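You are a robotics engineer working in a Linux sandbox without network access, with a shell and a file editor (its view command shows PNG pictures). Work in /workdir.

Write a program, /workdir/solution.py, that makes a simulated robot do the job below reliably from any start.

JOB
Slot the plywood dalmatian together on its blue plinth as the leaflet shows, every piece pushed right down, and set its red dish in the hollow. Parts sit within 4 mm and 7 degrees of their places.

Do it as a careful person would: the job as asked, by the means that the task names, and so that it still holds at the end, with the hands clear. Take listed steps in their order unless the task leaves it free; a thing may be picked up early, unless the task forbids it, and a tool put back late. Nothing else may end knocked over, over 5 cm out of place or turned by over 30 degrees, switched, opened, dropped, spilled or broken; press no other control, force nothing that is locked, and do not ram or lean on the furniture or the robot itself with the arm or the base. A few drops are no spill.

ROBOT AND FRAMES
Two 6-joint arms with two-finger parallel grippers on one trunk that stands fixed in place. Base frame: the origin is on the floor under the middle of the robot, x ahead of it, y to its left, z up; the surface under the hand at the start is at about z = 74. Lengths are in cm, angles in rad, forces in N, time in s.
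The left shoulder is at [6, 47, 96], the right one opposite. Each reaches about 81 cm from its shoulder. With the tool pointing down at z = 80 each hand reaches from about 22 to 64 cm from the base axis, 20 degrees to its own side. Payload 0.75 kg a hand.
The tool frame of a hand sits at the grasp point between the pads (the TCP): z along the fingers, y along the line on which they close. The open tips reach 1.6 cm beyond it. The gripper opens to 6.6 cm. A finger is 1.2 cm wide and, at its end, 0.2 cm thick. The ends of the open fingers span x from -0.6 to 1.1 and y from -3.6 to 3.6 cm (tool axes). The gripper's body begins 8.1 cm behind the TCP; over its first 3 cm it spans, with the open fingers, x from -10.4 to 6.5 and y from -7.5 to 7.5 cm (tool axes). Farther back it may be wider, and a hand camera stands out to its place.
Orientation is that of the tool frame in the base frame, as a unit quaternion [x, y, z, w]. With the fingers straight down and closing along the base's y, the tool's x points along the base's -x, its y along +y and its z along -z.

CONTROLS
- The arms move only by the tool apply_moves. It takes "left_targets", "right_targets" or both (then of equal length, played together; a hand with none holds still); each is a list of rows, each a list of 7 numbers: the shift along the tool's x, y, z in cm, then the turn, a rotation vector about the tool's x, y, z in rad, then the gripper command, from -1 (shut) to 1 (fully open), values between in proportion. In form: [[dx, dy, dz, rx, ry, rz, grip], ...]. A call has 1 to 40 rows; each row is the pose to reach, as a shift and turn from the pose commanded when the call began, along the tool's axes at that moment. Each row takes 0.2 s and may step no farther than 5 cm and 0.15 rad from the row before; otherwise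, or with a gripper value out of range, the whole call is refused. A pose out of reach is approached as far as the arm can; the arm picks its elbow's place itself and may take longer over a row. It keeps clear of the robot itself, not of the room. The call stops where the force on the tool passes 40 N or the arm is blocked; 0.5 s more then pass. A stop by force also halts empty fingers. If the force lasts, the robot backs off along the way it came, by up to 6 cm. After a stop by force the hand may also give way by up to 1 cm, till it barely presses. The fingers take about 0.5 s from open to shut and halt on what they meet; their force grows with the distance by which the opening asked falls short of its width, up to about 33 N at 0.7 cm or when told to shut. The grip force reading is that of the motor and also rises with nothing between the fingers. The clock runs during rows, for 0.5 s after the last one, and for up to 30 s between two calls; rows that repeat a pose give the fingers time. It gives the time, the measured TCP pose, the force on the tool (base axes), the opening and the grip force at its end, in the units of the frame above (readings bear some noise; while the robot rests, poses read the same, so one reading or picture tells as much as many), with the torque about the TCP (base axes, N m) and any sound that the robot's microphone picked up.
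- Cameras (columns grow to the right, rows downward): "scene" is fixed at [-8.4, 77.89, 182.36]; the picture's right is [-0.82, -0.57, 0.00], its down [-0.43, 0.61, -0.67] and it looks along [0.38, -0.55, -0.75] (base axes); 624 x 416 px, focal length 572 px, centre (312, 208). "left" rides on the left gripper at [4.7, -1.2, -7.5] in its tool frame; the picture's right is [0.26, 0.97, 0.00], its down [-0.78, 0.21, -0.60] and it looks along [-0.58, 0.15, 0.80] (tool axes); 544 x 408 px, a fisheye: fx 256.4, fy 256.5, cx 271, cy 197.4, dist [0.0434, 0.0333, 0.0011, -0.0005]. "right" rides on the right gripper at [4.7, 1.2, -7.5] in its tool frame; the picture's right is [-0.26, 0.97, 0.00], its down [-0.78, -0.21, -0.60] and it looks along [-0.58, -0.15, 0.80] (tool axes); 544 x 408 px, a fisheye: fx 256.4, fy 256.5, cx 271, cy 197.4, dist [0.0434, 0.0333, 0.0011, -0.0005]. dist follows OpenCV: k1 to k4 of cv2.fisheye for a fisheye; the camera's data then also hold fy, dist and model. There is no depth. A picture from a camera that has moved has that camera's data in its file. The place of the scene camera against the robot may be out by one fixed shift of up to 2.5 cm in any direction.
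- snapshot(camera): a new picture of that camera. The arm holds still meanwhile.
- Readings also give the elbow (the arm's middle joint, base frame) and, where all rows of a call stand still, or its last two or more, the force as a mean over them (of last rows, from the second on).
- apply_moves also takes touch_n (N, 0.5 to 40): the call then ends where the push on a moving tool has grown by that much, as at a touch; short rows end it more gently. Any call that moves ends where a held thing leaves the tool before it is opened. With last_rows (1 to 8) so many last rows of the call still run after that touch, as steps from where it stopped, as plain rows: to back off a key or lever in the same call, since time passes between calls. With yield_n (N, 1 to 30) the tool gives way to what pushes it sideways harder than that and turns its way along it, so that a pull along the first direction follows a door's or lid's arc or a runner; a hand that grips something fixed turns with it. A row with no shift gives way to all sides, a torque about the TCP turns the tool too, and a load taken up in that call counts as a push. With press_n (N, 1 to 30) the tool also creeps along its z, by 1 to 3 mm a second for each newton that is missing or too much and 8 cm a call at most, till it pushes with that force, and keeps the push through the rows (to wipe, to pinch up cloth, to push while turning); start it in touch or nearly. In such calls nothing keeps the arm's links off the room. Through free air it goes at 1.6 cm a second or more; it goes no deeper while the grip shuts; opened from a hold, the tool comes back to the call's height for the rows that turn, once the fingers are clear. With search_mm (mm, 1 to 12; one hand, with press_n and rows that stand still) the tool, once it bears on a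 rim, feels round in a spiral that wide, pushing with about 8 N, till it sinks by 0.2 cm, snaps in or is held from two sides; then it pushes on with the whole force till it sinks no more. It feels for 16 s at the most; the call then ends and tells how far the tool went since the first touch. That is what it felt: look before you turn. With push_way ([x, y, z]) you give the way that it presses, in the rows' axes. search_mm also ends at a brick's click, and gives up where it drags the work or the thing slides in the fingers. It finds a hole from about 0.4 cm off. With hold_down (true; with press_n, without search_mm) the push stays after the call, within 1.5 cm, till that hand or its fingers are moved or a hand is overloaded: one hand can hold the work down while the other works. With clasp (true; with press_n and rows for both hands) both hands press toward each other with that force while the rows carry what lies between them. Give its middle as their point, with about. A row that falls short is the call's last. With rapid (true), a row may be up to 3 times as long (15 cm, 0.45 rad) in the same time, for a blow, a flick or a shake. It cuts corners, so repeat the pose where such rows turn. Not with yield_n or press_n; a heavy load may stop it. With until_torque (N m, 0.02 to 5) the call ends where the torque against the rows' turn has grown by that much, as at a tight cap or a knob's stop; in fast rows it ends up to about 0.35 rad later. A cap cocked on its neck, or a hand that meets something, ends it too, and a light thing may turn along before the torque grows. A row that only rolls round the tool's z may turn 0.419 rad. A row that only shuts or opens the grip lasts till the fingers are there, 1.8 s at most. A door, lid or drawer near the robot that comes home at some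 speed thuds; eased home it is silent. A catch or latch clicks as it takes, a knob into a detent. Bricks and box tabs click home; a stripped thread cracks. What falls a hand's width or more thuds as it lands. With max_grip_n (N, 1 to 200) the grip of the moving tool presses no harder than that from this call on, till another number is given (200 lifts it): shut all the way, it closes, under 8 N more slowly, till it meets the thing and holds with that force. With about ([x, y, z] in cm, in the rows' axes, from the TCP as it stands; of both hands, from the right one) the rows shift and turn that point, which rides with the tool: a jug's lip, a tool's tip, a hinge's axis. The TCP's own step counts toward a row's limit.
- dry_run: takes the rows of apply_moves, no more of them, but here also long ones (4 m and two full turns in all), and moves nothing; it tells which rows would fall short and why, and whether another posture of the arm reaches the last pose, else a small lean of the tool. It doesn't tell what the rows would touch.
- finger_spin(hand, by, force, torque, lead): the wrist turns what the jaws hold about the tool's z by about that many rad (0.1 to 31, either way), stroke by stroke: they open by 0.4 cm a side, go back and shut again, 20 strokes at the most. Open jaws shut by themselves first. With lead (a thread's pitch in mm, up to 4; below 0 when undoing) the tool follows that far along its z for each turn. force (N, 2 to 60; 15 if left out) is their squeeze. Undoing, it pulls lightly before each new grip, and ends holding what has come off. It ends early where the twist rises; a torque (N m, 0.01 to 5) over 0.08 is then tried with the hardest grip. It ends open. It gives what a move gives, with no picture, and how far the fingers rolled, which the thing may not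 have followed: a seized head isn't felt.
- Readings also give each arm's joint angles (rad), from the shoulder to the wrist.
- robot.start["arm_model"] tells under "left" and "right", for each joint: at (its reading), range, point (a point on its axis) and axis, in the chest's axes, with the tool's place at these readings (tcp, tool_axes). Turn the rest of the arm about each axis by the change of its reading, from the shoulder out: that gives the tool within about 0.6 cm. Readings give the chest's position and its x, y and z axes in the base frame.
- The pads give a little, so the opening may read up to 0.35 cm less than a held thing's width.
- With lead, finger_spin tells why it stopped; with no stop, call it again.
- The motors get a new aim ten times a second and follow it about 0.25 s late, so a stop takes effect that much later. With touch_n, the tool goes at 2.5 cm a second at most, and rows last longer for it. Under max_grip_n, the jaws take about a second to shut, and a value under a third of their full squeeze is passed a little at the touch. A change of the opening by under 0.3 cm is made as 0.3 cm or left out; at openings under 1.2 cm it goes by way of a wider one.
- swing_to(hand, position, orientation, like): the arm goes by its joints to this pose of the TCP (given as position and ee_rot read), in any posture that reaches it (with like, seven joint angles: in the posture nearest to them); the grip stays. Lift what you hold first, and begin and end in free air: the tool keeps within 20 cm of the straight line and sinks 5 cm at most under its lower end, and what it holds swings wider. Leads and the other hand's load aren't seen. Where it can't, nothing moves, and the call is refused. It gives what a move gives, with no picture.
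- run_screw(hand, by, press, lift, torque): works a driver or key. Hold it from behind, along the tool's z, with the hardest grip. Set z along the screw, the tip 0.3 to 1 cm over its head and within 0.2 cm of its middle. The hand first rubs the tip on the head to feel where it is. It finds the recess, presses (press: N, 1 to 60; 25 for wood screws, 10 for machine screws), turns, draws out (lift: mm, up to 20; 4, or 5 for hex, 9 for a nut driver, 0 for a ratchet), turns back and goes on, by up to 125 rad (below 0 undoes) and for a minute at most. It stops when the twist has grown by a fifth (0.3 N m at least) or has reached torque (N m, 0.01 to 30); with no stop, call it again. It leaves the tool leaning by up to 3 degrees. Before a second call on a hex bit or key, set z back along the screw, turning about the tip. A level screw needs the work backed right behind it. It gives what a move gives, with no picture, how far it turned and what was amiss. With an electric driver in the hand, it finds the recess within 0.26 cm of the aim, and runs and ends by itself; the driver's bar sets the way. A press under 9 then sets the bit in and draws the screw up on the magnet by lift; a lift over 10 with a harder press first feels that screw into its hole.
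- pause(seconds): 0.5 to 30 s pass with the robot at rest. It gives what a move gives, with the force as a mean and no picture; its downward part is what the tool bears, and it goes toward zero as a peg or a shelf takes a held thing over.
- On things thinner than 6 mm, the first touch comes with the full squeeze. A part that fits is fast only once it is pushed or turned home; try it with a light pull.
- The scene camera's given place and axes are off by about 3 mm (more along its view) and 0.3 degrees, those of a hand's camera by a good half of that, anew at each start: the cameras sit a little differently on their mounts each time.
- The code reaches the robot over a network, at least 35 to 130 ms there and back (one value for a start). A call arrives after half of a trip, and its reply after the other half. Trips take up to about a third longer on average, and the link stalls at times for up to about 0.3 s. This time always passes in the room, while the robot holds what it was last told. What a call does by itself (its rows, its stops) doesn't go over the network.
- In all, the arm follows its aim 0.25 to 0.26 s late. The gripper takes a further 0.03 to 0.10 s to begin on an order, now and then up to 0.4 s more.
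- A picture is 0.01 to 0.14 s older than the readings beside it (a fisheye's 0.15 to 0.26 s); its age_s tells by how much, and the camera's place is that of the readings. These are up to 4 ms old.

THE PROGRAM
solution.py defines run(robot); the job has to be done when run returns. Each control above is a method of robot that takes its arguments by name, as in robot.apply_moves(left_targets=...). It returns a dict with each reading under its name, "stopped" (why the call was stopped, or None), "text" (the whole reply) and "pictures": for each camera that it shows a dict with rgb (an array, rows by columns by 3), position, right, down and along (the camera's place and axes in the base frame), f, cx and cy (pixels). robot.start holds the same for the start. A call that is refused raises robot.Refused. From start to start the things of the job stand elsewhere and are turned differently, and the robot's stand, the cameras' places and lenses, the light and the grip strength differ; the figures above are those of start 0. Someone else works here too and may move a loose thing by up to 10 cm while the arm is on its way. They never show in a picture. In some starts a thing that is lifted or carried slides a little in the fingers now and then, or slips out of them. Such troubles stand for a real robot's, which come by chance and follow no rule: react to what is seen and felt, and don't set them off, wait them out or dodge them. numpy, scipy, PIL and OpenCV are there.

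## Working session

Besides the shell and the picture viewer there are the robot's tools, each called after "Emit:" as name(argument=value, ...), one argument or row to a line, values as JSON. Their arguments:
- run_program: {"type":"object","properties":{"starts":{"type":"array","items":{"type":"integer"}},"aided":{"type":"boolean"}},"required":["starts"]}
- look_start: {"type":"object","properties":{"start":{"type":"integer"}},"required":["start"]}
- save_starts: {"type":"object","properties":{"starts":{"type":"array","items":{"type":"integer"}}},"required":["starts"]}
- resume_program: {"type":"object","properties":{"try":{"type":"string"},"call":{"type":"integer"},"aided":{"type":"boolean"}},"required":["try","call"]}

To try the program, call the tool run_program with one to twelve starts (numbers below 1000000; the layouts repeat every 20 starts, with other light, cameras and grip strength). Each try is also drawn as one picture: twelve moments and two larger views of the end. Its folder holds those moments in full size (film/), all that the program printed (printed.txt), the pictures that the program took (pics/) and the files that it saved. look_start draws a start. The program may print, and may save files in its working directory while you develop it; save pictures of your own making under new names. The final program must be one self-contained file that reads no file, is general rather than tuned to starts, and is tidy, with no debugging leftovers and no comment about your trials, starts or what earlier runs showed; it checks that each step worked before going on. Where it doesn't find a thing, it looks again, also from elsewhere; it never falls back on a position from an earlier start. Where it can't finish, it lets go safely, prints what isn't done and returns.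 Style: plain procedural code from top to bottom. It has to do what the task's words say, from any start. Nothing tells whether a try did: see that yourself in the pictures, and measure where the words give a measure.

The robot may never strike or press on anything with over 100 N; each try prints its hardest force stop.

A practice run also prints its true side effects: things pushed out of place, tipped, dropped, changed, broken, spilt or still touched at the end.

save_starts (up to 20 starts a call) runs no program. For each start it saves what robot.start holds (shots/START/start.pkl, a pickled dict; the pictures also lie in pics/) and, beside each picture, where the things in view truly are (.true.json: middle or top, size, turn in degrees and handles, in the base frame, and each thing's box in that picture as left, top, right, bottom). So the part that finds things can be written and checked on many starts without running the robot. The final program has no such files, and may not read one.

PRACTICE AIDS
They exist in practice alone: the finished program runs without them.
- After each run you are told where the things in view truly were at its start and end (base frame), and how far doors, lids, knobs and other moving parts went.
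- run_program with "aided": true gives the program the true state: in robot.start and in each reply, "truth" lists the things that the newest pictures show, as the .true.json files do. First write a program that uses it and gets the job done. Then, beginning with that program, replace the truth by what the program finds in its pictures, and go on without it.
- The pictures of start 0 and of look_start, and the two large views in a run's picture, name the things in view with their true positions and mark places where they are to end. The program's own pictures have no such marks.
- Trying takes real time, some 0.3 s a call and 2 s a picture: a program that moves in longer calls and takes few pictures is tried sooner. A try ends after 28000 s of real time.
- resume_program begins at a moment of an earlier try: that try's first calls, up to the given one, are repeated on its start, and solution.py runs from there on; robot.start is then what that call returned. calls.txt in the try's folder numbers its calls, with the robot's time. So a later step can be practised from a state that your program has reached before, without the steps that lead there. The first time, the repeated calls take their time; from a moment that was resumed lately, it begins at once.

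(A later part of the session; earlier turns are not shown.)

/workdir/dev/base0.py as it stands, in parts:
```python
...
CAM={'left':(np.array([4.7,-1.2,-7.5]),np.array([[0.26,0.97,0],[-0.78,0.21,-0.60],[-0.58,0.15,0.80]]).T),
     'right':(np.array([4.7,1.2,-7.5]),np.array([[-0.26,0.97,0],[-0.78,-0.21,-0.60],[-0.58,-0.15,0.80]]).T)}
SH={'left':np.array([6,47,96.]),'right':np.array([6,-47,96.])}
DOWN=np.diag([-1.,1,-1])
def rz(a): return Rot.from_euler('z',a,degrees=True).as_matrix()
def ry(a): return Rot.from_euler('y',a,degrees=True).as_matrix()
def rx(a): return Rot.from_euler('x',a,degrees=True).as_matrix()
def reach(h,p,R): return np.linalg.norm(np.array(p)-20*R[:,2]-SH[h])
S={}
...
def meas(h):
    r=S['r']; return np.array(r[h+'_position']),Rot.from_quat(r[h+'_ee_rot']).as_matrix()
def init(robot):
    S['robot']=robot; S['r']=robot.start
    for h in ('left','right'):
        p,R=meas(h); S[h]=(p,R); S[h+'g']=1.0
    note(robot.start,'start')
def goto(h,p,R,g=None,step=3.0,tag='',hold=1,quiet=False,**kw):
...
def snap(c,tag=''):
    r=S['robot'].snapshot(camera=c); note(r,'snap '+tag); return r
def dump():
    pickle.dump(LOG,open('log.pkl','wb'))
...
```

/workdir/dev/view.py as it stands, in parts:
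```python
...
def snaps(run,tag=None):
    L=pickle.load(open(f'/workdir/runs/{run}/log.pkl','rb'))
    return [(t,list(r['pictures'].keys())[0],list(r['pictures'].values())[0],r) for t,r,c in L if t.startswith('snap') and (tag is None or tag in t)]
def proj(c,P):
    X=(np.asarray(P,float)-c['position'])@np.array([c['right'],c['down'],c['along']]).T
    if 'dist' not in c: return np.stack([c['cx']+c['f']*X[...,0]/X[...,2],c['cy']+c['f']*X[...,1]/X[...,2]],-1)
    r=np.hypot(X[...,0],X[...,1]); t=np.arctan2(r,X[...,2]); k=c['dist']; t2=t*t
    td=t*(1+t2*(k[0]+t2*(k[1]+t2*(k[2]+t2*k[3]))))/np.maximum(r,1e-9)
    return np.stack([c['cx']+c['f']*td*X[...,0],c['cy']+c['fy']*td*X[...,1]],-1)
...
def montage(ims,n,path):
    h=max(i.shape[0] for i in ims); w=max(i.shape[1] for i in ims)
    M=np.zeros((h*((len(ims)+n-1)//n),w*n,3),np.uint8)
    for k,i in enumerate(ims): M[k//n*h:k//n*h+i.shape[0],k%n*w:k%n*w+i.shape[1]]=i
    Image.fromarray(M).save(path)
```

View /tmp/x.png

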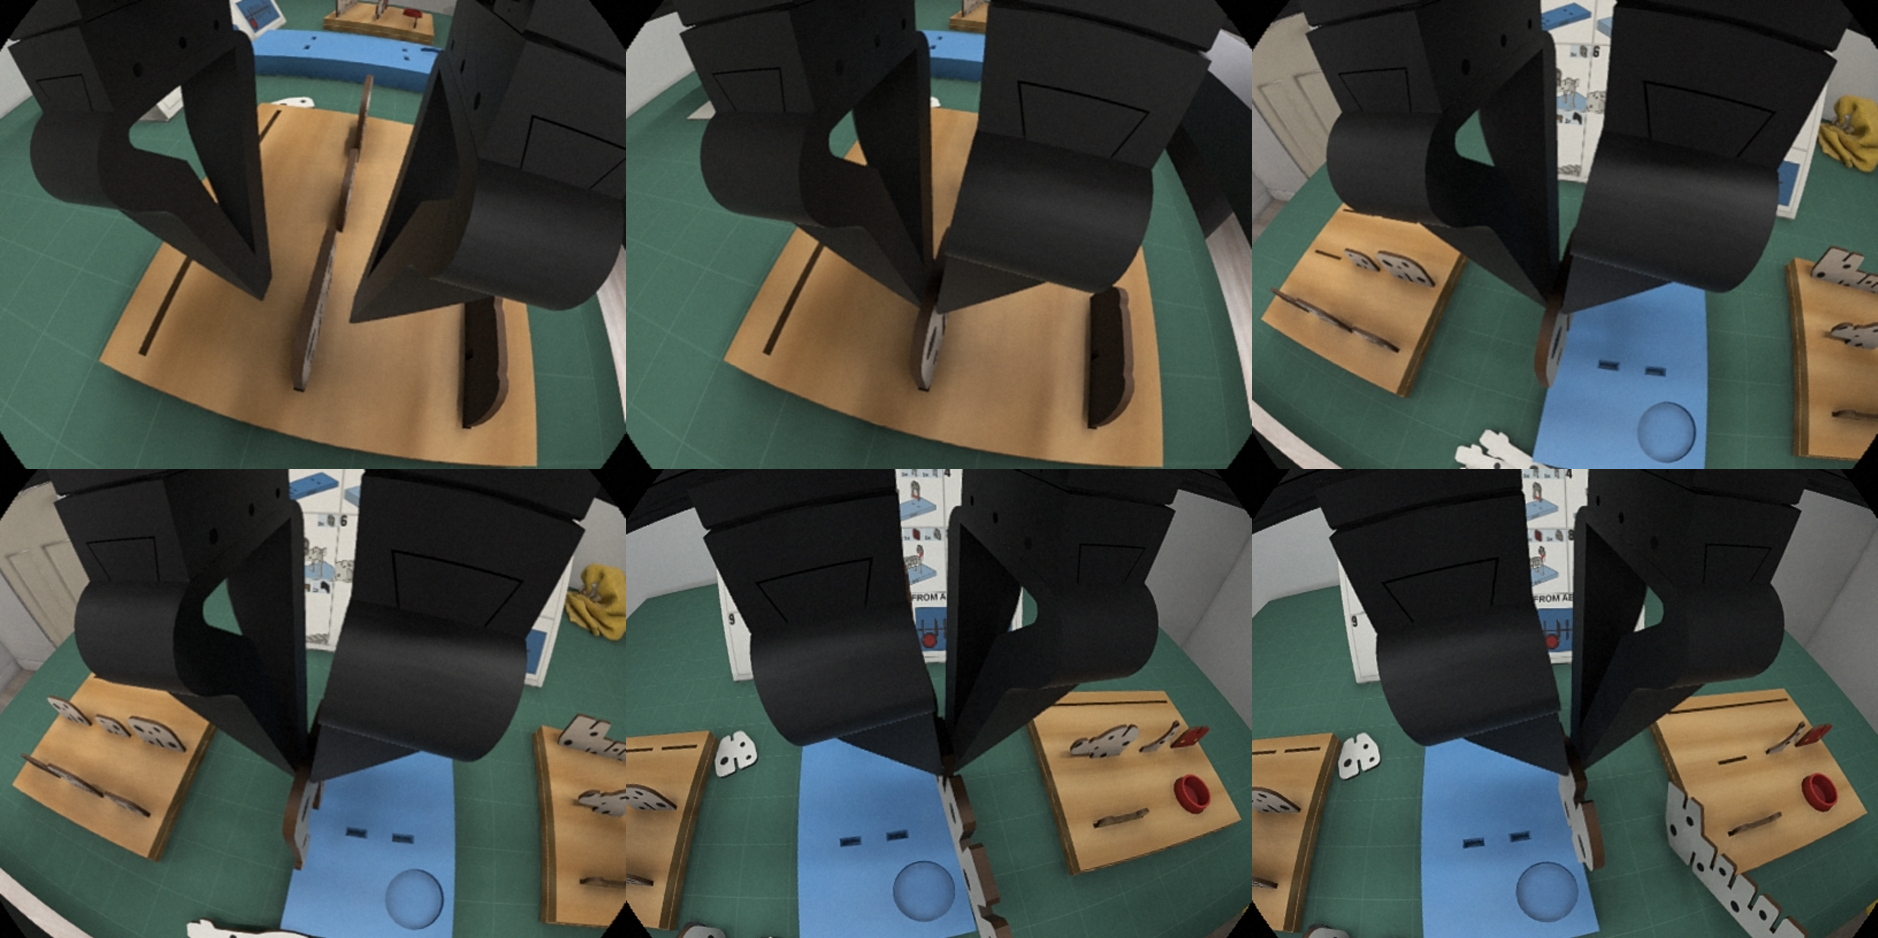

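```bash
cd /workdir; python3 - <<'E'
import sys; sys.path.insert(0,'dev')
from view import *
from scipy.spatial.transform import Rotation as Rot
np.set_printoptions(precision=3,suppress=True,linewidth=200)
ims=[]
for s in range(20):
    st=pickle.load(open(f'shots/{s}/start.pkl','rb'))
    for h in ('left','right'):
        c=st['pictures'][h]; R=Rot.from_quat(st[h+'_ee_rot']).as_matrix()
        if s<4: print(s,h,R.T@(c['position']-st[h+'_position']),R.T@c['right'],R.T@c['along'],c['f'],c['cx'],c['cy'],c['dist'],c['rgb'].shape)
    ims.append(cv2.resize(np.rot90(st['pictures']['left' if s%2 else 'right']['rgb'],2),None,fx=.75,fy=.75,interpolation=cv2.INTER_AREA))
print(set((st['pictures'][h]['f'],st['pictures'][h]['cx']) for st in [pickle.load(open(f'shots/{s}/start.pkl','rb')) for s in range(20)] for h in ('left','right')))
montage(ims,5,'/tmp/x.png')
E
```

```text
0 left [ 4.627 -1.246 -7.693] [0.255 0.967 0.003] [-0.577  0.15   0.802] 256.4 271.0 197.4 [ 0.043  0.033  0.001 -0.001] (408, 544, 3)
0 right [ 4.687  1.178 -7.478] [-0.255  0.967  0.002] [-0.577 -0.153  0.802] 256.4 271.0 197.4 [ 0.043  0.033  0.001 -0.001] (408, 544, 3)
1 left [ 4.701 -1.332 -7.689] [ 0.257  0.967 -0.   ] [-0.577  0.154  0.802] 256.4 271.0 197.4 [ 0.043  0.033  0.001 -0.001] (408, 544, 3)
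1 right [ 4.742  1.237 -7.49 ] [-0.256  0.967 -0.001] [-0.577 -0.151  0.803] 256.4 271.0 197.4 [ 0.043  0.033  0.001 -0.001] (408, 544, 3)
2 left [ 4.603 -1.214 -7.692] [0.256 0.966 0.001] [-0.578  0.152  0.802] 256.4 271.0 197.4 [ 0.043  0.033  0.001 -0.001] (408, 544, 3)
2 right [ 4.692  1.253 -7.488] [-0.257  0.966 -0.   ] [-0.577 -0.153  0.802] 256.4 271.0 197.4 [ 0.043  0.033  0.001 -0.001] (408, 544, 3)
3 left [ 4.775 -1.277 -7.68 ] [0.257 0.966 0.   ] [-0.576  0.153  0.803] 256.4 271.0 197.4 [ 0.043  0.033  0.001 -0.001] (408, 544, 3)
3 right [ 4.725  1.263 -7.509] [-0.255  0.967 -0.001] [-0.576 -0.151  0.803] 256.4 271.0 197.4 [ 0.043  0.033  0.001 -0.001] (408, 544, 3)
{(256.4, 271.0)}
```

View /tmp/x.png

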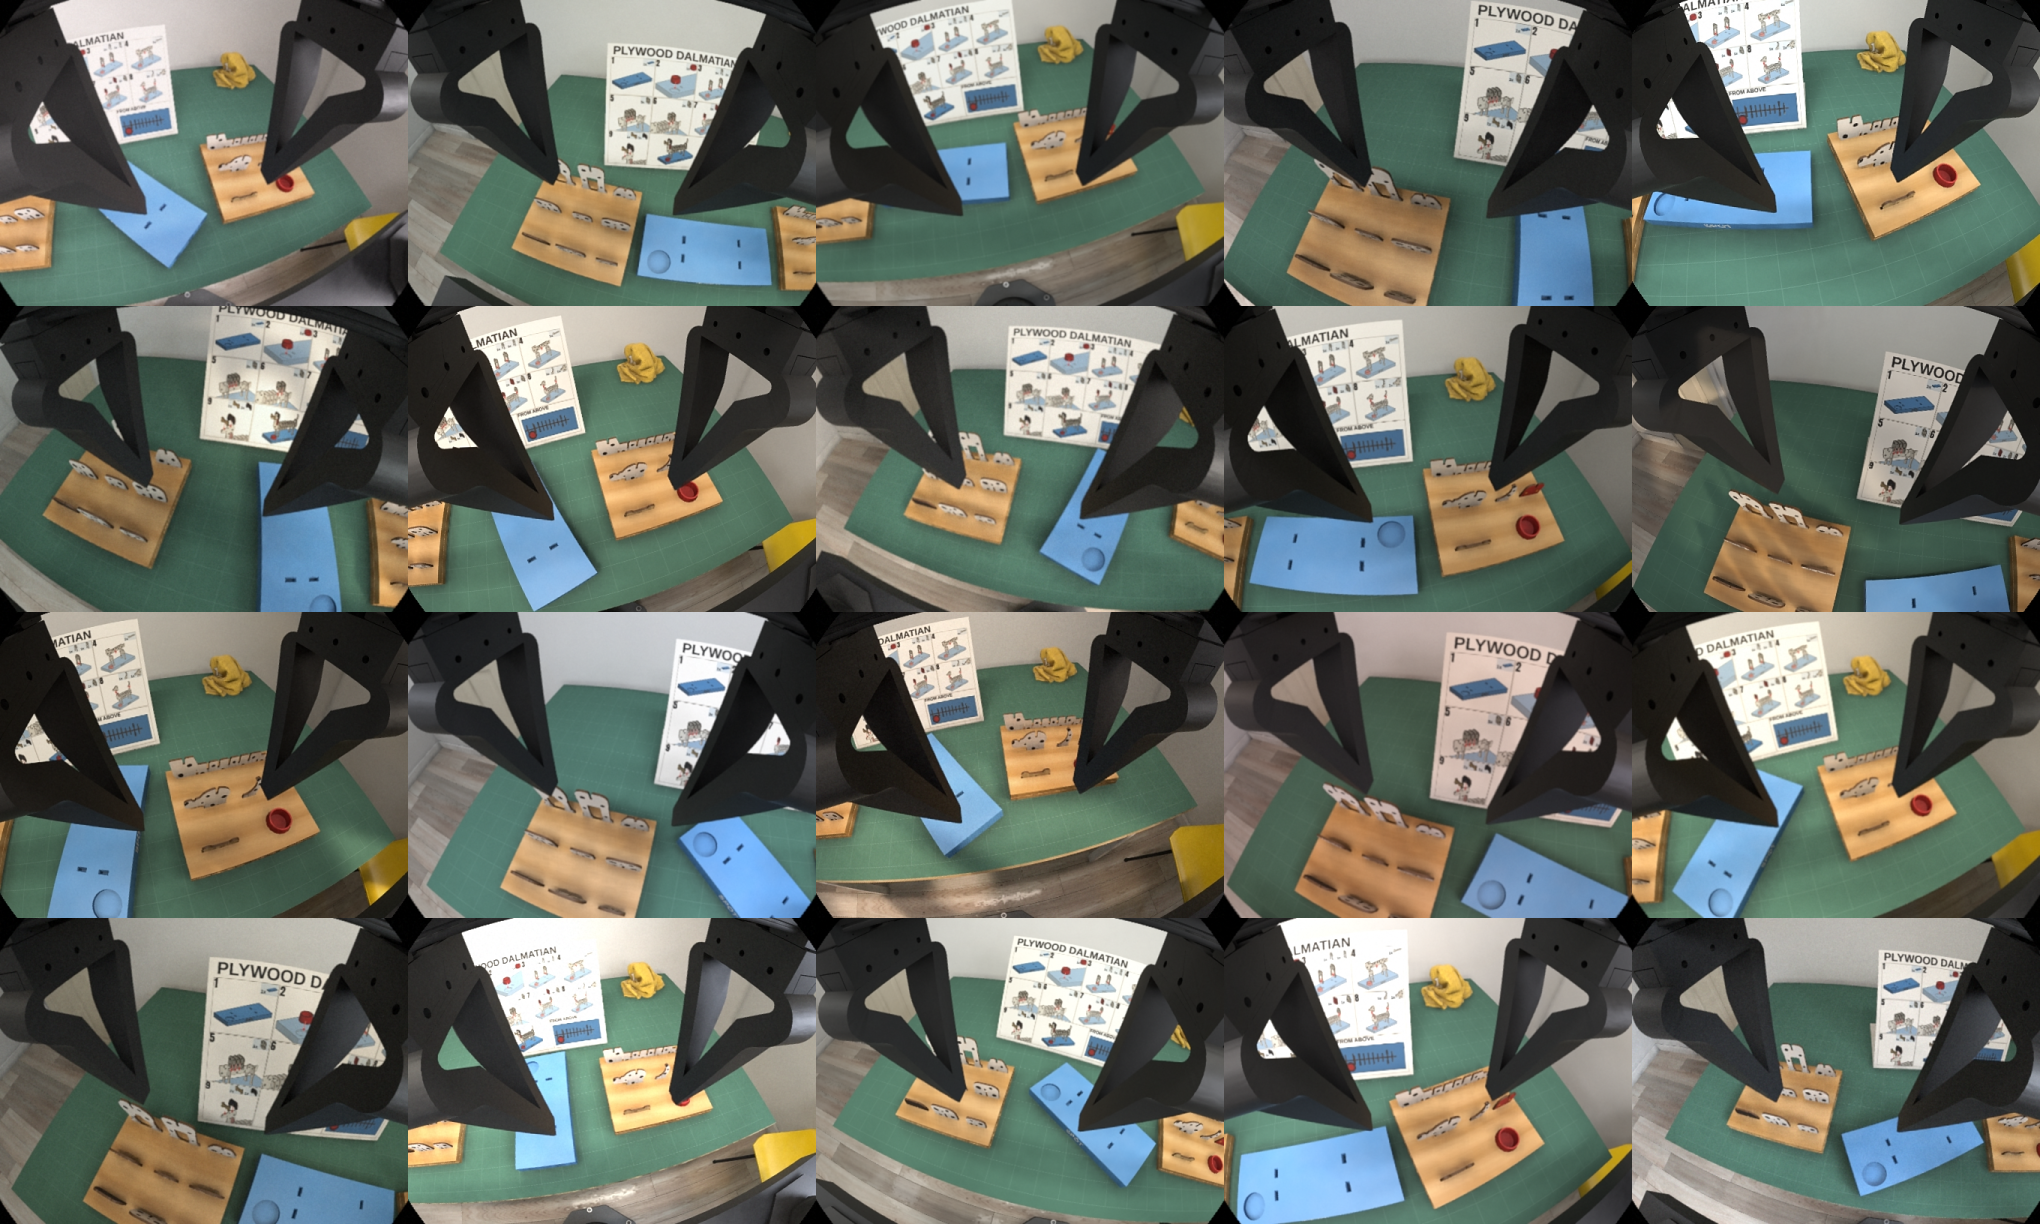

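```bash
cd /workdir; cat >> dev/base0.py <<'E'
def ik(h,p,R):
    s=-1 if h=='left' else 1
    w=np.array(p)-19.98*R[:,2]-SH[h]
    a1=np.arctan2(w[1],w[0]); r=np.hypot(w[0],w[1]); d=np.linalg.norm(w)
    l1=np.hypot(5.95,30); off=np.arctan2(5.95,30)
    c=(d*d-l1*l1-900)/(60*l1)
    if abs(c)>1: return None
    e=np.arccos(c)
    q2=np.arctan2(r,w[2])-np.arctan2(30*np.sin(e),l1+30*np.cos(e))-off
    q4=e+off
    M=(Rot.from_euler('ZY',[a1,q2+q4]).as_matrix()).T@R
    a5,q6,a7=Rot.from_matrix(M).as_euler('ZYZ')
    return np.array([s*a1,q2,q4,s*a5,q6,s*a7])
def okpose(h,p,R):
    q=ik(h,p,R)
    return q is not None and reach(h,p,R)<59.5 and q[1]<1.15 and abs(q[3])<1.4 and 0.25<q[4]<2.1 and abs(q[5])<2.8
def viewposes(h,c,dist,n,seed=0,zmin=81):
    rng=np.random.default_rng(seed); out=[]
    for k in range(4000):
        R=rz(rng.uniform(-180,180))@ry(rng.uniform(-45,45))@rx(rng.uniform(-45,45))@DOWN
        cp,cR=CAM[h]; al=R@(cR[:,2]-0.25*cR[:,1]); al/=np.linalg.norm(al)
        p=np.array(c)-al*dist-R@cp
        if al[2]<-0.88 and p[2]>zmin and R[2,2]<-.65 and okpose(h,p,R) and (p+3.6*R[:,1])[2]>zmin-1 and (p-3.6*R[:,1])[2]>zmin-1: out.append((p,R,al))
    res=[]
    for k in range(n):
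        t=np.array([np.cos(k*2*np.pi/n)*.33,np.sin(k*2*np.pi/n)*.33,-.94])
        res.append(max(out,key=lambda o:o[2]@t)[:2])
    return sorted(res,key=lambda o:ik(h,*o)[5])
def gotoq(h,p,R,**kw):
    """through joint-space waypoints"""
    q0=ik(h,*S[h]); q1=ik(h,p,R); s=-1 if h=='left' else 1
    n=int(np.abs(q1-q0).max()/1.2)+1
    for k in range(1,n):
        q=q0+(q1-q0)*k/n
        Rm=Rot.from_euler('ZY',[s*q[0],q[1]+q[2]]).as_matrix()@Rot.from_euler('ZYZ',[s*q[3],q[4],s*q[5]]).as_matrix()
        pm=S[h][0]*0+ (p0 if k>1 else S[h][0]); 
        if k==1: p0=S[h][0].copy()
        pm=p0+(np.array(p)-p0)*k/n+[0,0,2]
        while reach(h,pm,Rm)>59.5: pm=pm+(SH[h]-pm)*[1,1,0]*0.02
        goto(h,pm,Rm,quiet=True,hold=0)
    return goto(h,p,R,**kw)
E
echo 0 > /tmp/counter
cat dev/base0.py > solution.py; cat >> solution.py <<'E'
def run(robot):
    init(robot)
    T={t['name']:t for t in robot.start['truth'][::-1]}
    k=int(open('/tmp/counter').read()); open('/tmp/counter','w').write(str(k+1))
    names=[['hind legs','front legs'],['rump','large rib','small rib','black ears'],['backbone'],['dog head','dog tail','red collar','plywood bone']][k%4]
    print(k,names)
    goto('right',[30,-25,105],DOWN,quiet=True); goto('left',[30,25,105],DOWN,quiet=True)
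    for i,n in enumerate(names):
        t=T[n]
        c=np.array(t['centre']); h='left' if c[1]>0 else 'right'; sg=1 if h=='left' else -1
        R=rz(t['yaw'] if h=='left' else t['yaw']+180)@DOWN
        top=t['foot_top_z'][1]
        if n=='backbone': top=79.2
        if n=='dog tail': c[1]-=1.0
        if n=='plywood bone': top=77.9
        g=np.array([c[0],c[1],top-0.3])
        gotoq(h,[c[0],c[1],93],R,g=-0.1,quiet=True)
        goto(h,g+[0,0,3],R,hold=2,quiet=True)
        pm,_=meas(h)
        g2=g-0.7*(pm-g-[0,0,3])*[1,1,0]
        goto(h,g2,R,step=1,hold=2,quiet=True)
        goto(h,g2,R,g=-1,hold=3,tag='grip '+n); snap(h,'grip '+n)
        goto(h,g2+[0,0,3],R,step=0.7,quiet=True)
        goto(h,[c[0],c[1],99],R,quiet=True)
        x=41.6 if len(names)==1 else (36+10*i if len(names)==2 else 31+6.8*i)
        H=t['size'][2] if n!='backbone' else 4.5
        R2=rx(-sg*48)@DOWN
        sh=np.array([x,0.6+sg*H*0.42,77.6+H*0.67+0.4])
        gotoq(h,sh+[0,0,6],R2,quiet=True)
        goto(h,sh,R2,hold=2,quiet=True)
        goto(h,sh,R2,g=-0.5,hold=3,quiet=True)
        goto(h,sh-R2[:,2]*3,R2,step=1,quiet=True)
        goto(h,sh+[0,3*sg,12],R2,g=1,quiet=True)
    T2=snap(h,'over')['truth']
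    for i,n in enumerate(names):
        cs=[t for t in T2 if t['name']==n and abs(t['centre'][1])<14]
        if not cs: print('lost',n); continue
        print(cs[0]); c=np.array(cs[0]['centre'])
        for cc in ([c] if n!='backbone' else [c-[7,0,0],c,c+[7,0,0]]):
            for p,R in viewposes(h,cc,14.5,4 if n!='backbone' else 3):
                gotoq(h,p,R,hold=2,quiet=True); snap(h,'flat '+n)
    dump()
E
```

```text
(no output)
```

Emit:
run_program(
  starts=[3,23,43,63],
  aided=true,
)

```text
start 3: the program ran to its end; ended at 192 s after 110 calls; force stops 0; side effects: none; picture: runs/006_start3/film.png
truly, at the start (base frame, cm): blue dog plinth middle [41.6, 0.6, 75.4], turned 2.0 degrees; hind legs middle [46.8, 38.7, 80.7], turned -90.0 degrees; front legs middle [46.8, 30.5, 80.7], turned -90.0 degrees; rump middle [46.8, 23.3, 77.9], turned -90.0 degrees; large rib middle [39.3, 38.7, 78.2], turned -90.0 degrees; small rib middle [39.3, 30.7, 77.4], turned -90.0 degrees; large rib middle [39.3, 23.5, 78.2], turned -90.0 degrees; black ears middle [31.8, 38.7, 77.3], turned -90.0 degrees; large rib middle [31.8, 30.5, 78.2], turned -90.0 degrees; small rib middle [31.8, 23.3, 77.4], turned -90.0 degrees; backbone middle [47.2, -29.6, 78.4], turned -94.0 degrees; dog head middle [40.2, -22.9, 78.5], turned -94.0 degrees; dog tail middle [39.6, -31.2, 78.5], turned -94.0 degrees; red collar middle [39.1, -37.5, 77.7], turned -94.0 degrees; plywood bone middle [32.8, -22.3, 76.7], turned -94.0 degrees; toy dog dish middle [32.8, -33.5, 76.4], turned -94.0 degrees
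truly, at the end (base frame, cm): blue dog plinth middle [41.6, 0.6, 75.4], turned 2.0 degrees; hind legs middle [46.6, 38.9, 80.7], turned -91.0 degrees; front legs middle [46.5, 30.7, 80.7], turned -91.0 degrees; rump middle [30.7, 0.8, 77.0], turned 10.0 degrees; large rib middle [37.5, 1.3, 77.0], turned 0.0 degrees; small rib middle [44.1, 1.4, 77.0], turned 3.0 degrees; large rib middle [39.0, 23.7, 78.2], turned -90.0 degrees; black ears middle [50.4, 1.5, 77.0], turned -3.0 degrees; large rib middle [31.5, 30.7, 78.2], turned -90.0 degrees; small rib middle [31.5, 23.6, 77.4], turned -90.0 degrees; backbone middle [47.2, -29.6, 78.4], turned -94.0 degrees; dog head middle [40.2, -22.9, 78.5], turned -94.0 degrees; dog tail middle [39.6, -31.2, 78.5], turned -94.0 degrees; red collar middle [39.1, -37.5, 77.7], turned -94.0 degrees; plywood bone middle [32.8, -22.3, 76.7], turned -94.0 degrees; toy dog dish middle [32.8, -33.5, 76.4], turned -94.0 degrees
1 ['rump', 'large rib', 'small rib', 'black ears']
grip rump left cmd [46.62 23.52 80.4 ] err [ 0.25 -0.44  0.62] rot [-0.65 -0.65  0.16] F [0.0, -0.9, 4.7] w 0.33 26.8 None
grip large rib left cmd [39.15 38.84 80.9 ] err [ 0.23 -0.35  0.39] rot [-0.97 -0.49 -0.  ] F [-1.9, -0.1, 7.8] w 0.34 26.6 None
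grip small rib left cmd [39.12 30.92 79.3 ] err [ 0.13 -0.49  0.42] rot [-0.73 -0.24 -0.16] F [-2.0, -1.5, 6.8] w 0.34 27.4 None
grip black ears left cmd [31.51 38.91 79.  ] err [ 0.37 -0.44  0.23] rot [-0.81 -0.65 -0.  ] F [-0.9, -0.1, 6.4] w 0.34 27.1 None
{'name': 'rump', 'centre': [30.7, 0.8, 77.0], 'size': [5.2, 0.4, 5.5], 'yaw': 10.0, 'tilt': 90, 'foot_top_z': [76.8, 77.2]}
{'name': 'large rib', 'centre': [37.5, 1.3, 77.0], 'size': [5.8, 0.4, 6.0], 'yaw': 0.0, 'tilt': 90, 'foot_top_z': [76.8, 77.2]}
{'name': 'small rib', 'centre': [44.1, 1.4, 77.0], 'size': [4.2, 0.4, 4.4], 'yaw': 3.0, 'tilt': 90, 'foot_top_z': [76.8, 77.2]}
{'name': 'black ears', 'centre': [50.4, 1.5, 77.0], 'size': [6.4, 0.4, 4.1], 'yaw': -3.0, 'tilt': 90, 'foot_top_z': [76.8, 77.2]}

start 23: the program ran to its end; ended at 78 s after 43 calls; force stops 0; side effects: none; picture: runs/006_start23/film.png
truly, at the start (base frame, cm): blue dog plinth middle [41.6, 0.5, 75.4], turned 2.0 degrees; hind legs middle [46.8, 38.7, 80.7], turned -90.0 degrees; front legs middle [46.8, 30.5, 80.7], turned -90.0 degrees; rump middle [46.8, 23.3, 77.9], turned -90.0 degrees; large rib middle [39.3, 38.6, 78.2], turned -90.0 degrees; small rib middle [39.3, 30.7, 77.4], turned -90.0 degrees; large rib middle [39.3, 23.4, 78.2], turned -90.0 degrees; black ears middle [31.8, 38.7, 77.3], turned -90.0 degrees; large rib middle [31.8, 30.4, 78.2], turned -90.0 degrees; small rib middle [31.8, 23.3, 77.4], turned -90.0 degrees; backbone middle [47.2, -29.6, 78.4], turned -94.0 degrees; dog head middle [40.2, -22.9, 78.5], turned -94.0 degrees; dog tail middle [39.6, -31.3, 78.5], turned -94.0 degrees; red collar middle [39.1, -37.5, 77.7], turned -94.0 degrees; plywood bone middle [32.7,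 -22.3, 76.7], turned -94.0 degrees; toy dog dish middle [32.8, -33.5, 76.4], turned -94.0 degrees
truly, at the end (base frame, cm): blue dog plinth middle [41.6, 0.5, 75.4], turned 2.0 degrees; hind legs middle [46.8, 38.7, 80.7], turned -90.0 degrees; front legs middle [46.8, 30.5, 80.7], turned -90.0 degrees; rump middle [46.8, 23.3, 77.9], turned -90.0 degrees; large rib middle [39.3, 38.6, 78.2], turned -90.0 degrees; small rib middle [39.3, 30.7, 77.4], turned -90.0 degrees; large rib middle [39.3, 23.4, 78.2], turned -90.0 degrees; black ears middle [31.8, 38.7, 77.3], turned -90.0 degrees; large rib middle [31.8, 30.4, 78.2], turned -90.0 degrees; small rib middle [31.8, 23.3, 77.4], turned -90.0 degrees; backbone middle [40.3, -0.1, 77.0], turned 177.0 degrees; dog head middle [39.9, -23.0, 78.5], turned -94.0 degrees; dog tail middle [39.3, -31.4, 78.5], turned -94.0 degrees; red collar middle [38.9, -37.6, 77.7], turned -94.0 degrees; plywood bone middle [32.4, -22.5, 76.7], turned -94.0 degrees; toy dog dish middle [32.6, -33.7, 76.4], turned -94.0 degrees
2 ['backbone']
grip backbone right cmd [ 47.01 -30.03  78.9 ] err [0.04 0.64 0.42] rot [ 0.89  0.05 -0.46] F [-1.1, 0.7, 5.1] w 0.41 33.1 None
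{'name': 'backbone', 'centre': [40.3, -0.1, 77.0], 'size': [22.0, 0.4, 6.4], 'yaw': 177.0, 'tilt': 90, 'foot_top_z': [76.8, 77.2]}

start 43: the program ran to its end; ended at 94 s after 56 calls; force stops 0; side effects: none; picture: runs/006_start43/film.png
truly, at the start (base frame, cm): blue dog plinth middle [41.6, 0.5, 75.4], turned 2.0 degrees; hind legs middle [46.8, 38.7, 80.7], turned -90.0 degrees; front legs middle [46.8, 30.5, 80.7], turned -90.0 degrees; rump middle [46.8, 23.3, 77.9], turned -90.0 degrees; large rib middle [39.3, 38.6, 78.2], turned -90.0 degrees; small rib middle [39.3, 30.7, 77.4], turned -90.0 degrees; large rib middle [39.3, 23.4, 78.2], turned -90.0 degrees; black ears middle [31.8, 38.7, 77.3], turned -90.0 degrees; large rib middle [31.8, 30.4, 78.2], turned -90.0 degrees; small rib middle [31.8, 23.3, 77.4], turned -90.0 degrees; backbone middle [47.2, -29.6, 78.4], turned -94.0 degrees; dog head middle [40.2, -22.9, 78.5], turned -94.0 degrees; dog tail middle [39.6, -31.3, 78.5], turned -94.0 degrees; red collar middle [39.1, -37.5, 77.7], turned -94.0 degrees; plywood bone middle [32.7, -22.3, 76.7], turned -94.0 degrees; toy dog dish middle [32.8, -33.5, 76.4], turned -94.0 degrees
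truly, at the end (base frame, cm): blue dog plinth middle [41.6, 0.5, 75.4], turned 2.0 degrees; hind legs middle [35.9, 2.2, 77.0], turned -2.0 degrees; front legs middle [45.3, 1.8, 77.0], turned -1.0 degrees; rump middle [46.7, 23.4, 77.9], turned -90.0 degrees; large rib middle [39.2, 38.7, 78.2], turned -90.0 degrees; small rib middle [39.2, 30.7, 77.4], turned -90.0 degrees; large rib middle [39.2, 23.5, 78.2], turned -90.0 degrees; black ears middle [31.7, 38.7, 77.3], turned -90.0 degrees; large rib middle [31.7, 30.4, 78.2], turned -90.0 degrees; small rib middle [31.8, 23.3, 77.4], turned -90.0 degrees; backbone middle [47.2, -29.6, 78.4], turned -94.0 degrees; dog head middle [40.2, -22.9, 78.5], turned -94.0 degrees; dog tail middle [39.6, -31.3, 78.5], turned -94.0 degrees; red collar middle [39.1, -37.5, 77.7], turned -94.0 degrees; plywood bone middle [32.7, -22.3, 76.7], turned -94.0 degrees; toy dog dish middle [32.8, -33.5, 76.4], turned -94.0 degrees
0 ['hind legs', 'front legs']
grip hind legs left cmd [46.69 38.9  85.9 ] err [ 0.16 -0.41  0.24] rot [-0.81 -0.65 -0.16] F [2.3, -0.9, 5.1] w 0.34 33.1 None
grip front legs left cmd [46.84 30.83 85.9 ] err [ 0.05 -0.45  0.49] rot [-0.65 -0.32 -0.16] F [1.9, -0.9, 3.7] w 0.31 33.2 None
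{'name': 'hind legs', 'centre': [35.9, 2.2, 77.0], 'size': [7.0, 0.4, 11.0], 'yaw': -2.0, 'tilt': 90, 'foot_top_z': [76.8, 77.2]}
{'name': 'front legs', 'centre': [45.3, 1.8, 77.0], 'size': [6.0, 0.4, 11.0], 'yaw': -1.0, 'tilt': 90, 'foot_top_z': [76.8, 77.2]}

start 63: the program ran to its end; ended at 164 s after 95 calls; force stops 0; side effects: none; picture: runs/006_start63/film.png
truly, at the start (base frame, cm): blue dog plinth middle [41.6, 0.5, 75.4], turned 2.0 degrees; hind legs middle [46.8, 38.7, 80.7], turned -90.0 degrees; front legs middle [46.8, 30.5, 80.7], turned -90.0 degrees; rump middle [46.8, 23.3, 77.9], turned -90.0 degrees; large rib middle [39.3, 38.6, 78.2], turned -90.0 degrees; small rib middle [39.3, 30.7, 77.4], turned -90.0 degrees; large rib middle [39.3, 23.4, 78.2], turned -90.0 degrees; black ears middle [31.8, 38.7, 77.3], turned -90.0 degrees; large rib middle [31.8, 30.4, 78.2], turned -90.0 degrees; small rib middle [31.8, 23.3, 77.4], turned -90.0 degrees; backbone middle [47.2, -29.6, 78.4], turned -94.0 degrees; dog head middle [40.2, -22.9, 78.5], turned -94.0 degrees; dog tail middle [39.6, -31.3, 78.5], turned -94.0 degrees; red collar middle [39.1, -37.5, 77.7], turned -94.0 degrees; plywood bone middle [32.7, -22.3, 76.7], turned -94.0 degrees; toy dog dish middle [32.8, -33.5, 76.4], turned -94.0 degrees
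truly, at the end (base frame, cm): blue dog plinth middle [41.6, 0.5, 75.4], turned 2.0 degrees; hind legs middle [46.8, 38.7, 80.7], turned -90.0 degrees; front legs middle [46.8, 30.5, 80.7], turned -90.0 degrees; rump middle [46.8, 23.3, 77.9], turned -90.0 degrees; large rib middle [39.3, 38.6, 78.2], turned -90.0 degrees; small rib middle [39.3, 30.7, 77.4], turned -90.0 degrees; large rib middle [39.3, 23.4, 78.2], turned -90.0 degrees; black ears middle [31.8, 38.7, 77.3], turned -90.0 degrees; large rib middle [31.8, 30.4, 78.2], turned -90.0 degrees; small rib middle [31.8, 23.3, 77.4], turned -90.0 degrees; backbone middle [46.0, -30.5, 78.4], turned -91.0 degrees; dog head middle [30.3, 0.4, 77.0], turned 178.0 degrees; dog tail middle [36.9, 0.1, 77.0], turned 174.0 degrees; red collar middle [42.8, 0.2, 77.0], turned -178.0 degrees; plywood bone middle [31.1, -24.1, 76.7], turned -91.0 degrees; toy dog dish middle [31.8, -35.3, 76.4], turned -90.0 degrees
3 ['dog head', 'dog tail', 'red collar', 'plywood bone']
grip dog head right cmd [ 40.06 -23.29  81.5 ] err [-0.12  0.6   0.47] rot [ 0.81 -0.03 -0.62] F [-2.6, 1.6, 8.4] w 0.38 30.8 None
grip dog tail right cmd [ 39.48 -32.65  81.5 ] err [0.05 0.59 0.41] rot [ 0.89 -0.11  0.03] F [-0.5, 1.4, 4.3] w 0.36 31.2 None
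grip red collar right cmd [ 38.95 -37.86  80.  ] err [0.26 0.6  0.32] rot [ 1.03 -0.6   0.03] F [3.6, 1.4, 5.4] w 0.34 30.9 None
grip plywood bone right cmd [ 32.45 -22.5   77.6 ] err [0.58 0.39 0.59] rot [ 1.03 -0.77 -0.13] F [2.0, 0.1, 6.0] w 0.0 24.0 None
{'name': 'dog head', 'centre': [30.3, 0.4, 77.0], 'size': [7.8, 0.4, 6.6], 'yaw': 178.0, 'tilt': 90, 'foot_top_z': [76.8, 77.2]}
{'name': 'dog tail', 'centre': [36.9, 0.1, 77.0], 'size': [3.1, 0.4, 6.6], 'yaw': 174.0, 'tilt': 90, 'foot_top_z': [76.8, 77.2]}
{'name': 'red collar', 'centre': [42.8, 0.2, 77.0], 'size': [4.6, 0.4, 5.1], 'yaw': -178.0, 'tilt': 90, 'foot_top_z': [76.8, 77.2]}
lost plywood bone
```

```bash
cd /workdir; python3 - <<'E'
import sys; sys.path.insert(0,'dev')
from view import *
S=snaps('006_start63')
d={s[0][5:]:s for s in S}
ims=[d[k][2]['rgb'] for k in ['grip dog tail','grip red collar','grip plywood bone','flat dog head']]+[snaps('006_start3','flat')[5][2]['rgb'],snaps('006_start23','flat')[4][2]['rgb']]
montage([np.rot90(i,2) for i in ims],3,'/tmp/x.png')
L=pickle.load(open('runs/006_start63/log.pkl','rb'))
for t,r,c in L:
    if t.startswith('snap'): print(t,[x['centre'] for x in r['truth'] if 'dish' in x['name'] or 'holder' in x['name']],[x['size'] for x in r['truth'] if 'holder' in x['name']])
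E
```

```text
snap grip dog head [[32.8, -33.5, 76.4]] []
snap grip dog tail [[33.0, -34.6, 76.4]] []
snap grip red collar [[32.7, -34.7, 76.4], [38.6, -29.7, 75.2]] [[24.0, 21.0, 2.4]]
snap grip plywood bone [[31.8, -35.3, 76.4]] []
snap over [[31.8, -35.3, 76.4]] []
snap flat dog head [[31.8, -35.3, 76.4]] []
snap flat dog head [[31.8, -35.3, 76.4]] []
snap flat dog head [[31.8, -35.3, 76.4]] []
snap flat dog head [[31.8, -35.3, 76.4]] []
snap flat dog tail [[31.8, -35.3, 76.4]] []
snap flat dog tail [[31.8, -35.3, 76.4]] []
snap flat dog tail [[31.8, -35.3, 76.4]] []
snap flat dog tail [[31.8, -35.3, 76.4]] []
snap flat red collar [[31.8, -35.3, 76.4]] []
snap flat red collar [[31.8, -35.3, 76.4]] []
snap flat red collar [[31.8, -35.3, 76.4]] []
snap flat red collar [[31.8, -35.3, 76.4]] []
```

View /tmp/x.png

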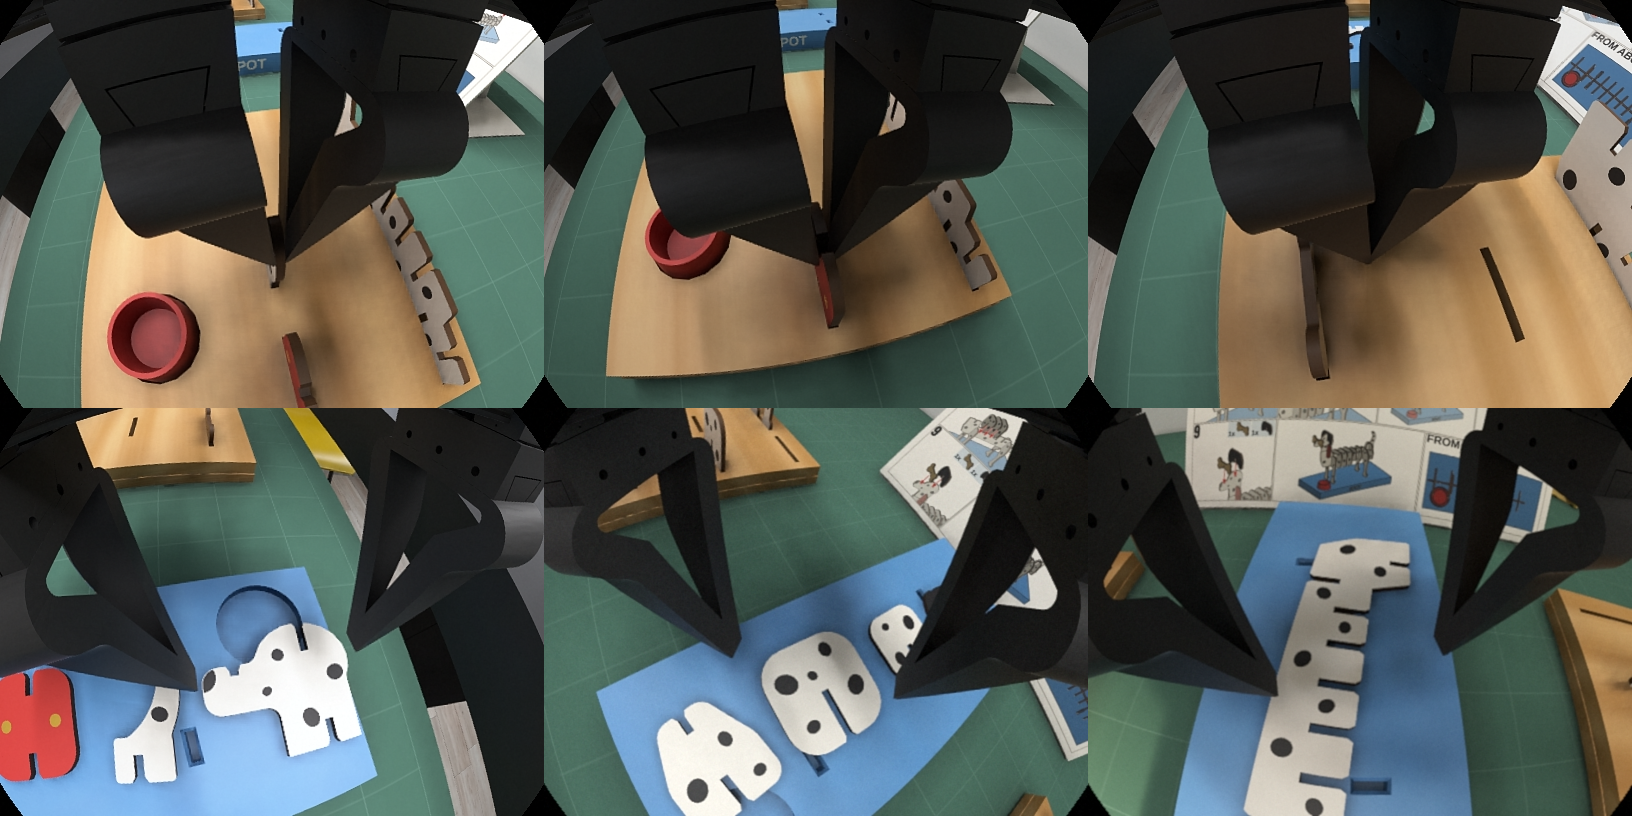

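```bash
cd /workdir; python3 - <<'E'
import sys; sys.path.insert(0,'dev')
from view import *
from scipy.spatial.transform import Rotation as Rot
# finger tip pixel across starts + masks
G={}
for run in ['004_start3','005_start3','006_start3','006_start23','006_start43','006_start63']:
    L=pickle.load(open(f'runs/{run}/log.pkl','rb')); last=None
    for t,r,c in L:
        if 'left_position' in r: last=r
        if t.startswith('snap'):
            h=list(r['pictures'])[0]; w=last[h+'_gripper_width']
            G.setdefault((h,round(w*2)/2,run[-2:] if run[-2:] in('23','43','63') else '3'),[]).append(r['pictures'][h]['rgb'])
print({k:len(v) for k,v in G.items()})
ims=[]
for h in ('left','right'):
    for w in (6.5,3.0,0.5):
        a=np.array(G[(h,w,'3')]).astype(float); ims.append(np.clip(np.percentile(a,90,axis=0)*1.6,0,255).astype(np.uint8))
montage(ims,3,'/tmp/x.png')
for h,box in (('left',(330,110,400,170)),('right',(150,140,230,200))):
    crops=[]
    for s in range(20):
        st=pickle.load(open(f'shots/{s}/start.pkl','rb')); c=st['pictures'][h]
        g=c['rgb'].astype(float).max(2)
        R=Rot.from_quat(st[h+'_ee_rot']).as_matrix()
        tip=proj(c,np.array(st[h+'_position'])+R@[1.1,3.3 if h=='left' else -3.3,1.6])
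        x0,y0,x1,y1=(340,150,400,200) if h=='left' else (150,150,220,200)
        m=cv2.GaussianBlur(g,(0,0),.8)[y0:y1,x0:x1]<70
        ys,xs=np.nonzero(m); k=np.argmin(ys*1.0+(xs if h=='left' else -xs)*.5)
        crops.append((xs[k]+x0,ys[k]+y0,*tip.round(1)))
    print(h,[tuple(float(v) for v in c) for c in crops[:12]])
E
```

```text
{('left', 6.5, '3'): 63, ('right', 6.5, '3'): 38, ('left', 3.0, '3'): 6, ('left', 0.5, '3'): 16, ('right', 3.0, '3'): 5, ('right', 0.5, '3'): 8, ('right', 0.0, '3'): 2, ('right', 0.5, '23'): 1, ('right', 6.5, '23'): 10, ('left', 0.5, '43'): 2, ('left', 6.5, '43'): 9, ('right', 0.5, '63'): 3, ('right', 0.0, '63'): 1, ('right', 6.5, '63'): 13}
left [(350.0, 166.0, 356.1, 152.1), (351.0, 162.0, 356.3, 154.1), (349.0, 166.0, 355.2, 151.3), (340.0, 155.0, 354.7, 155.7), (352.0, 162.0, 354.6, 155.9), (342.0, 153.0, 354.9, 155.2), (348.0, 165.0, 352.8, 156.1), (353.0, 166.0, 356.3, 153.1), (340.0, 153.0, 356.6, 152.3), (344.0, 150.0, 354.4, 151.7), (353.0, 161.0, 352.0, 153.6), (353.0, 163.0, 355.8, 155.4)]
right [(186.0, 164.0, 187.5, 155.1), (190.0, 161.0, 186.2, 156.9), (188.0, 162.0, 185.8, 155.6), (192.0, 150.0, 185.7, 156.5), (190.0, 166.0, 186.6, 155.8), (189.0, 160.0, 185.9, 156.6), (186.0, 163.0, 186.0, 156.2), (184.0, 162.0, 185.9, 156.5), (181.0, 162.0, 186.9, 155.6), (192.0, 160.0, 185.6, 155.1), (186.0, 158.0, 185.0, 155.9), (217.0, 164.0, 186.6, 156.0)]
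```

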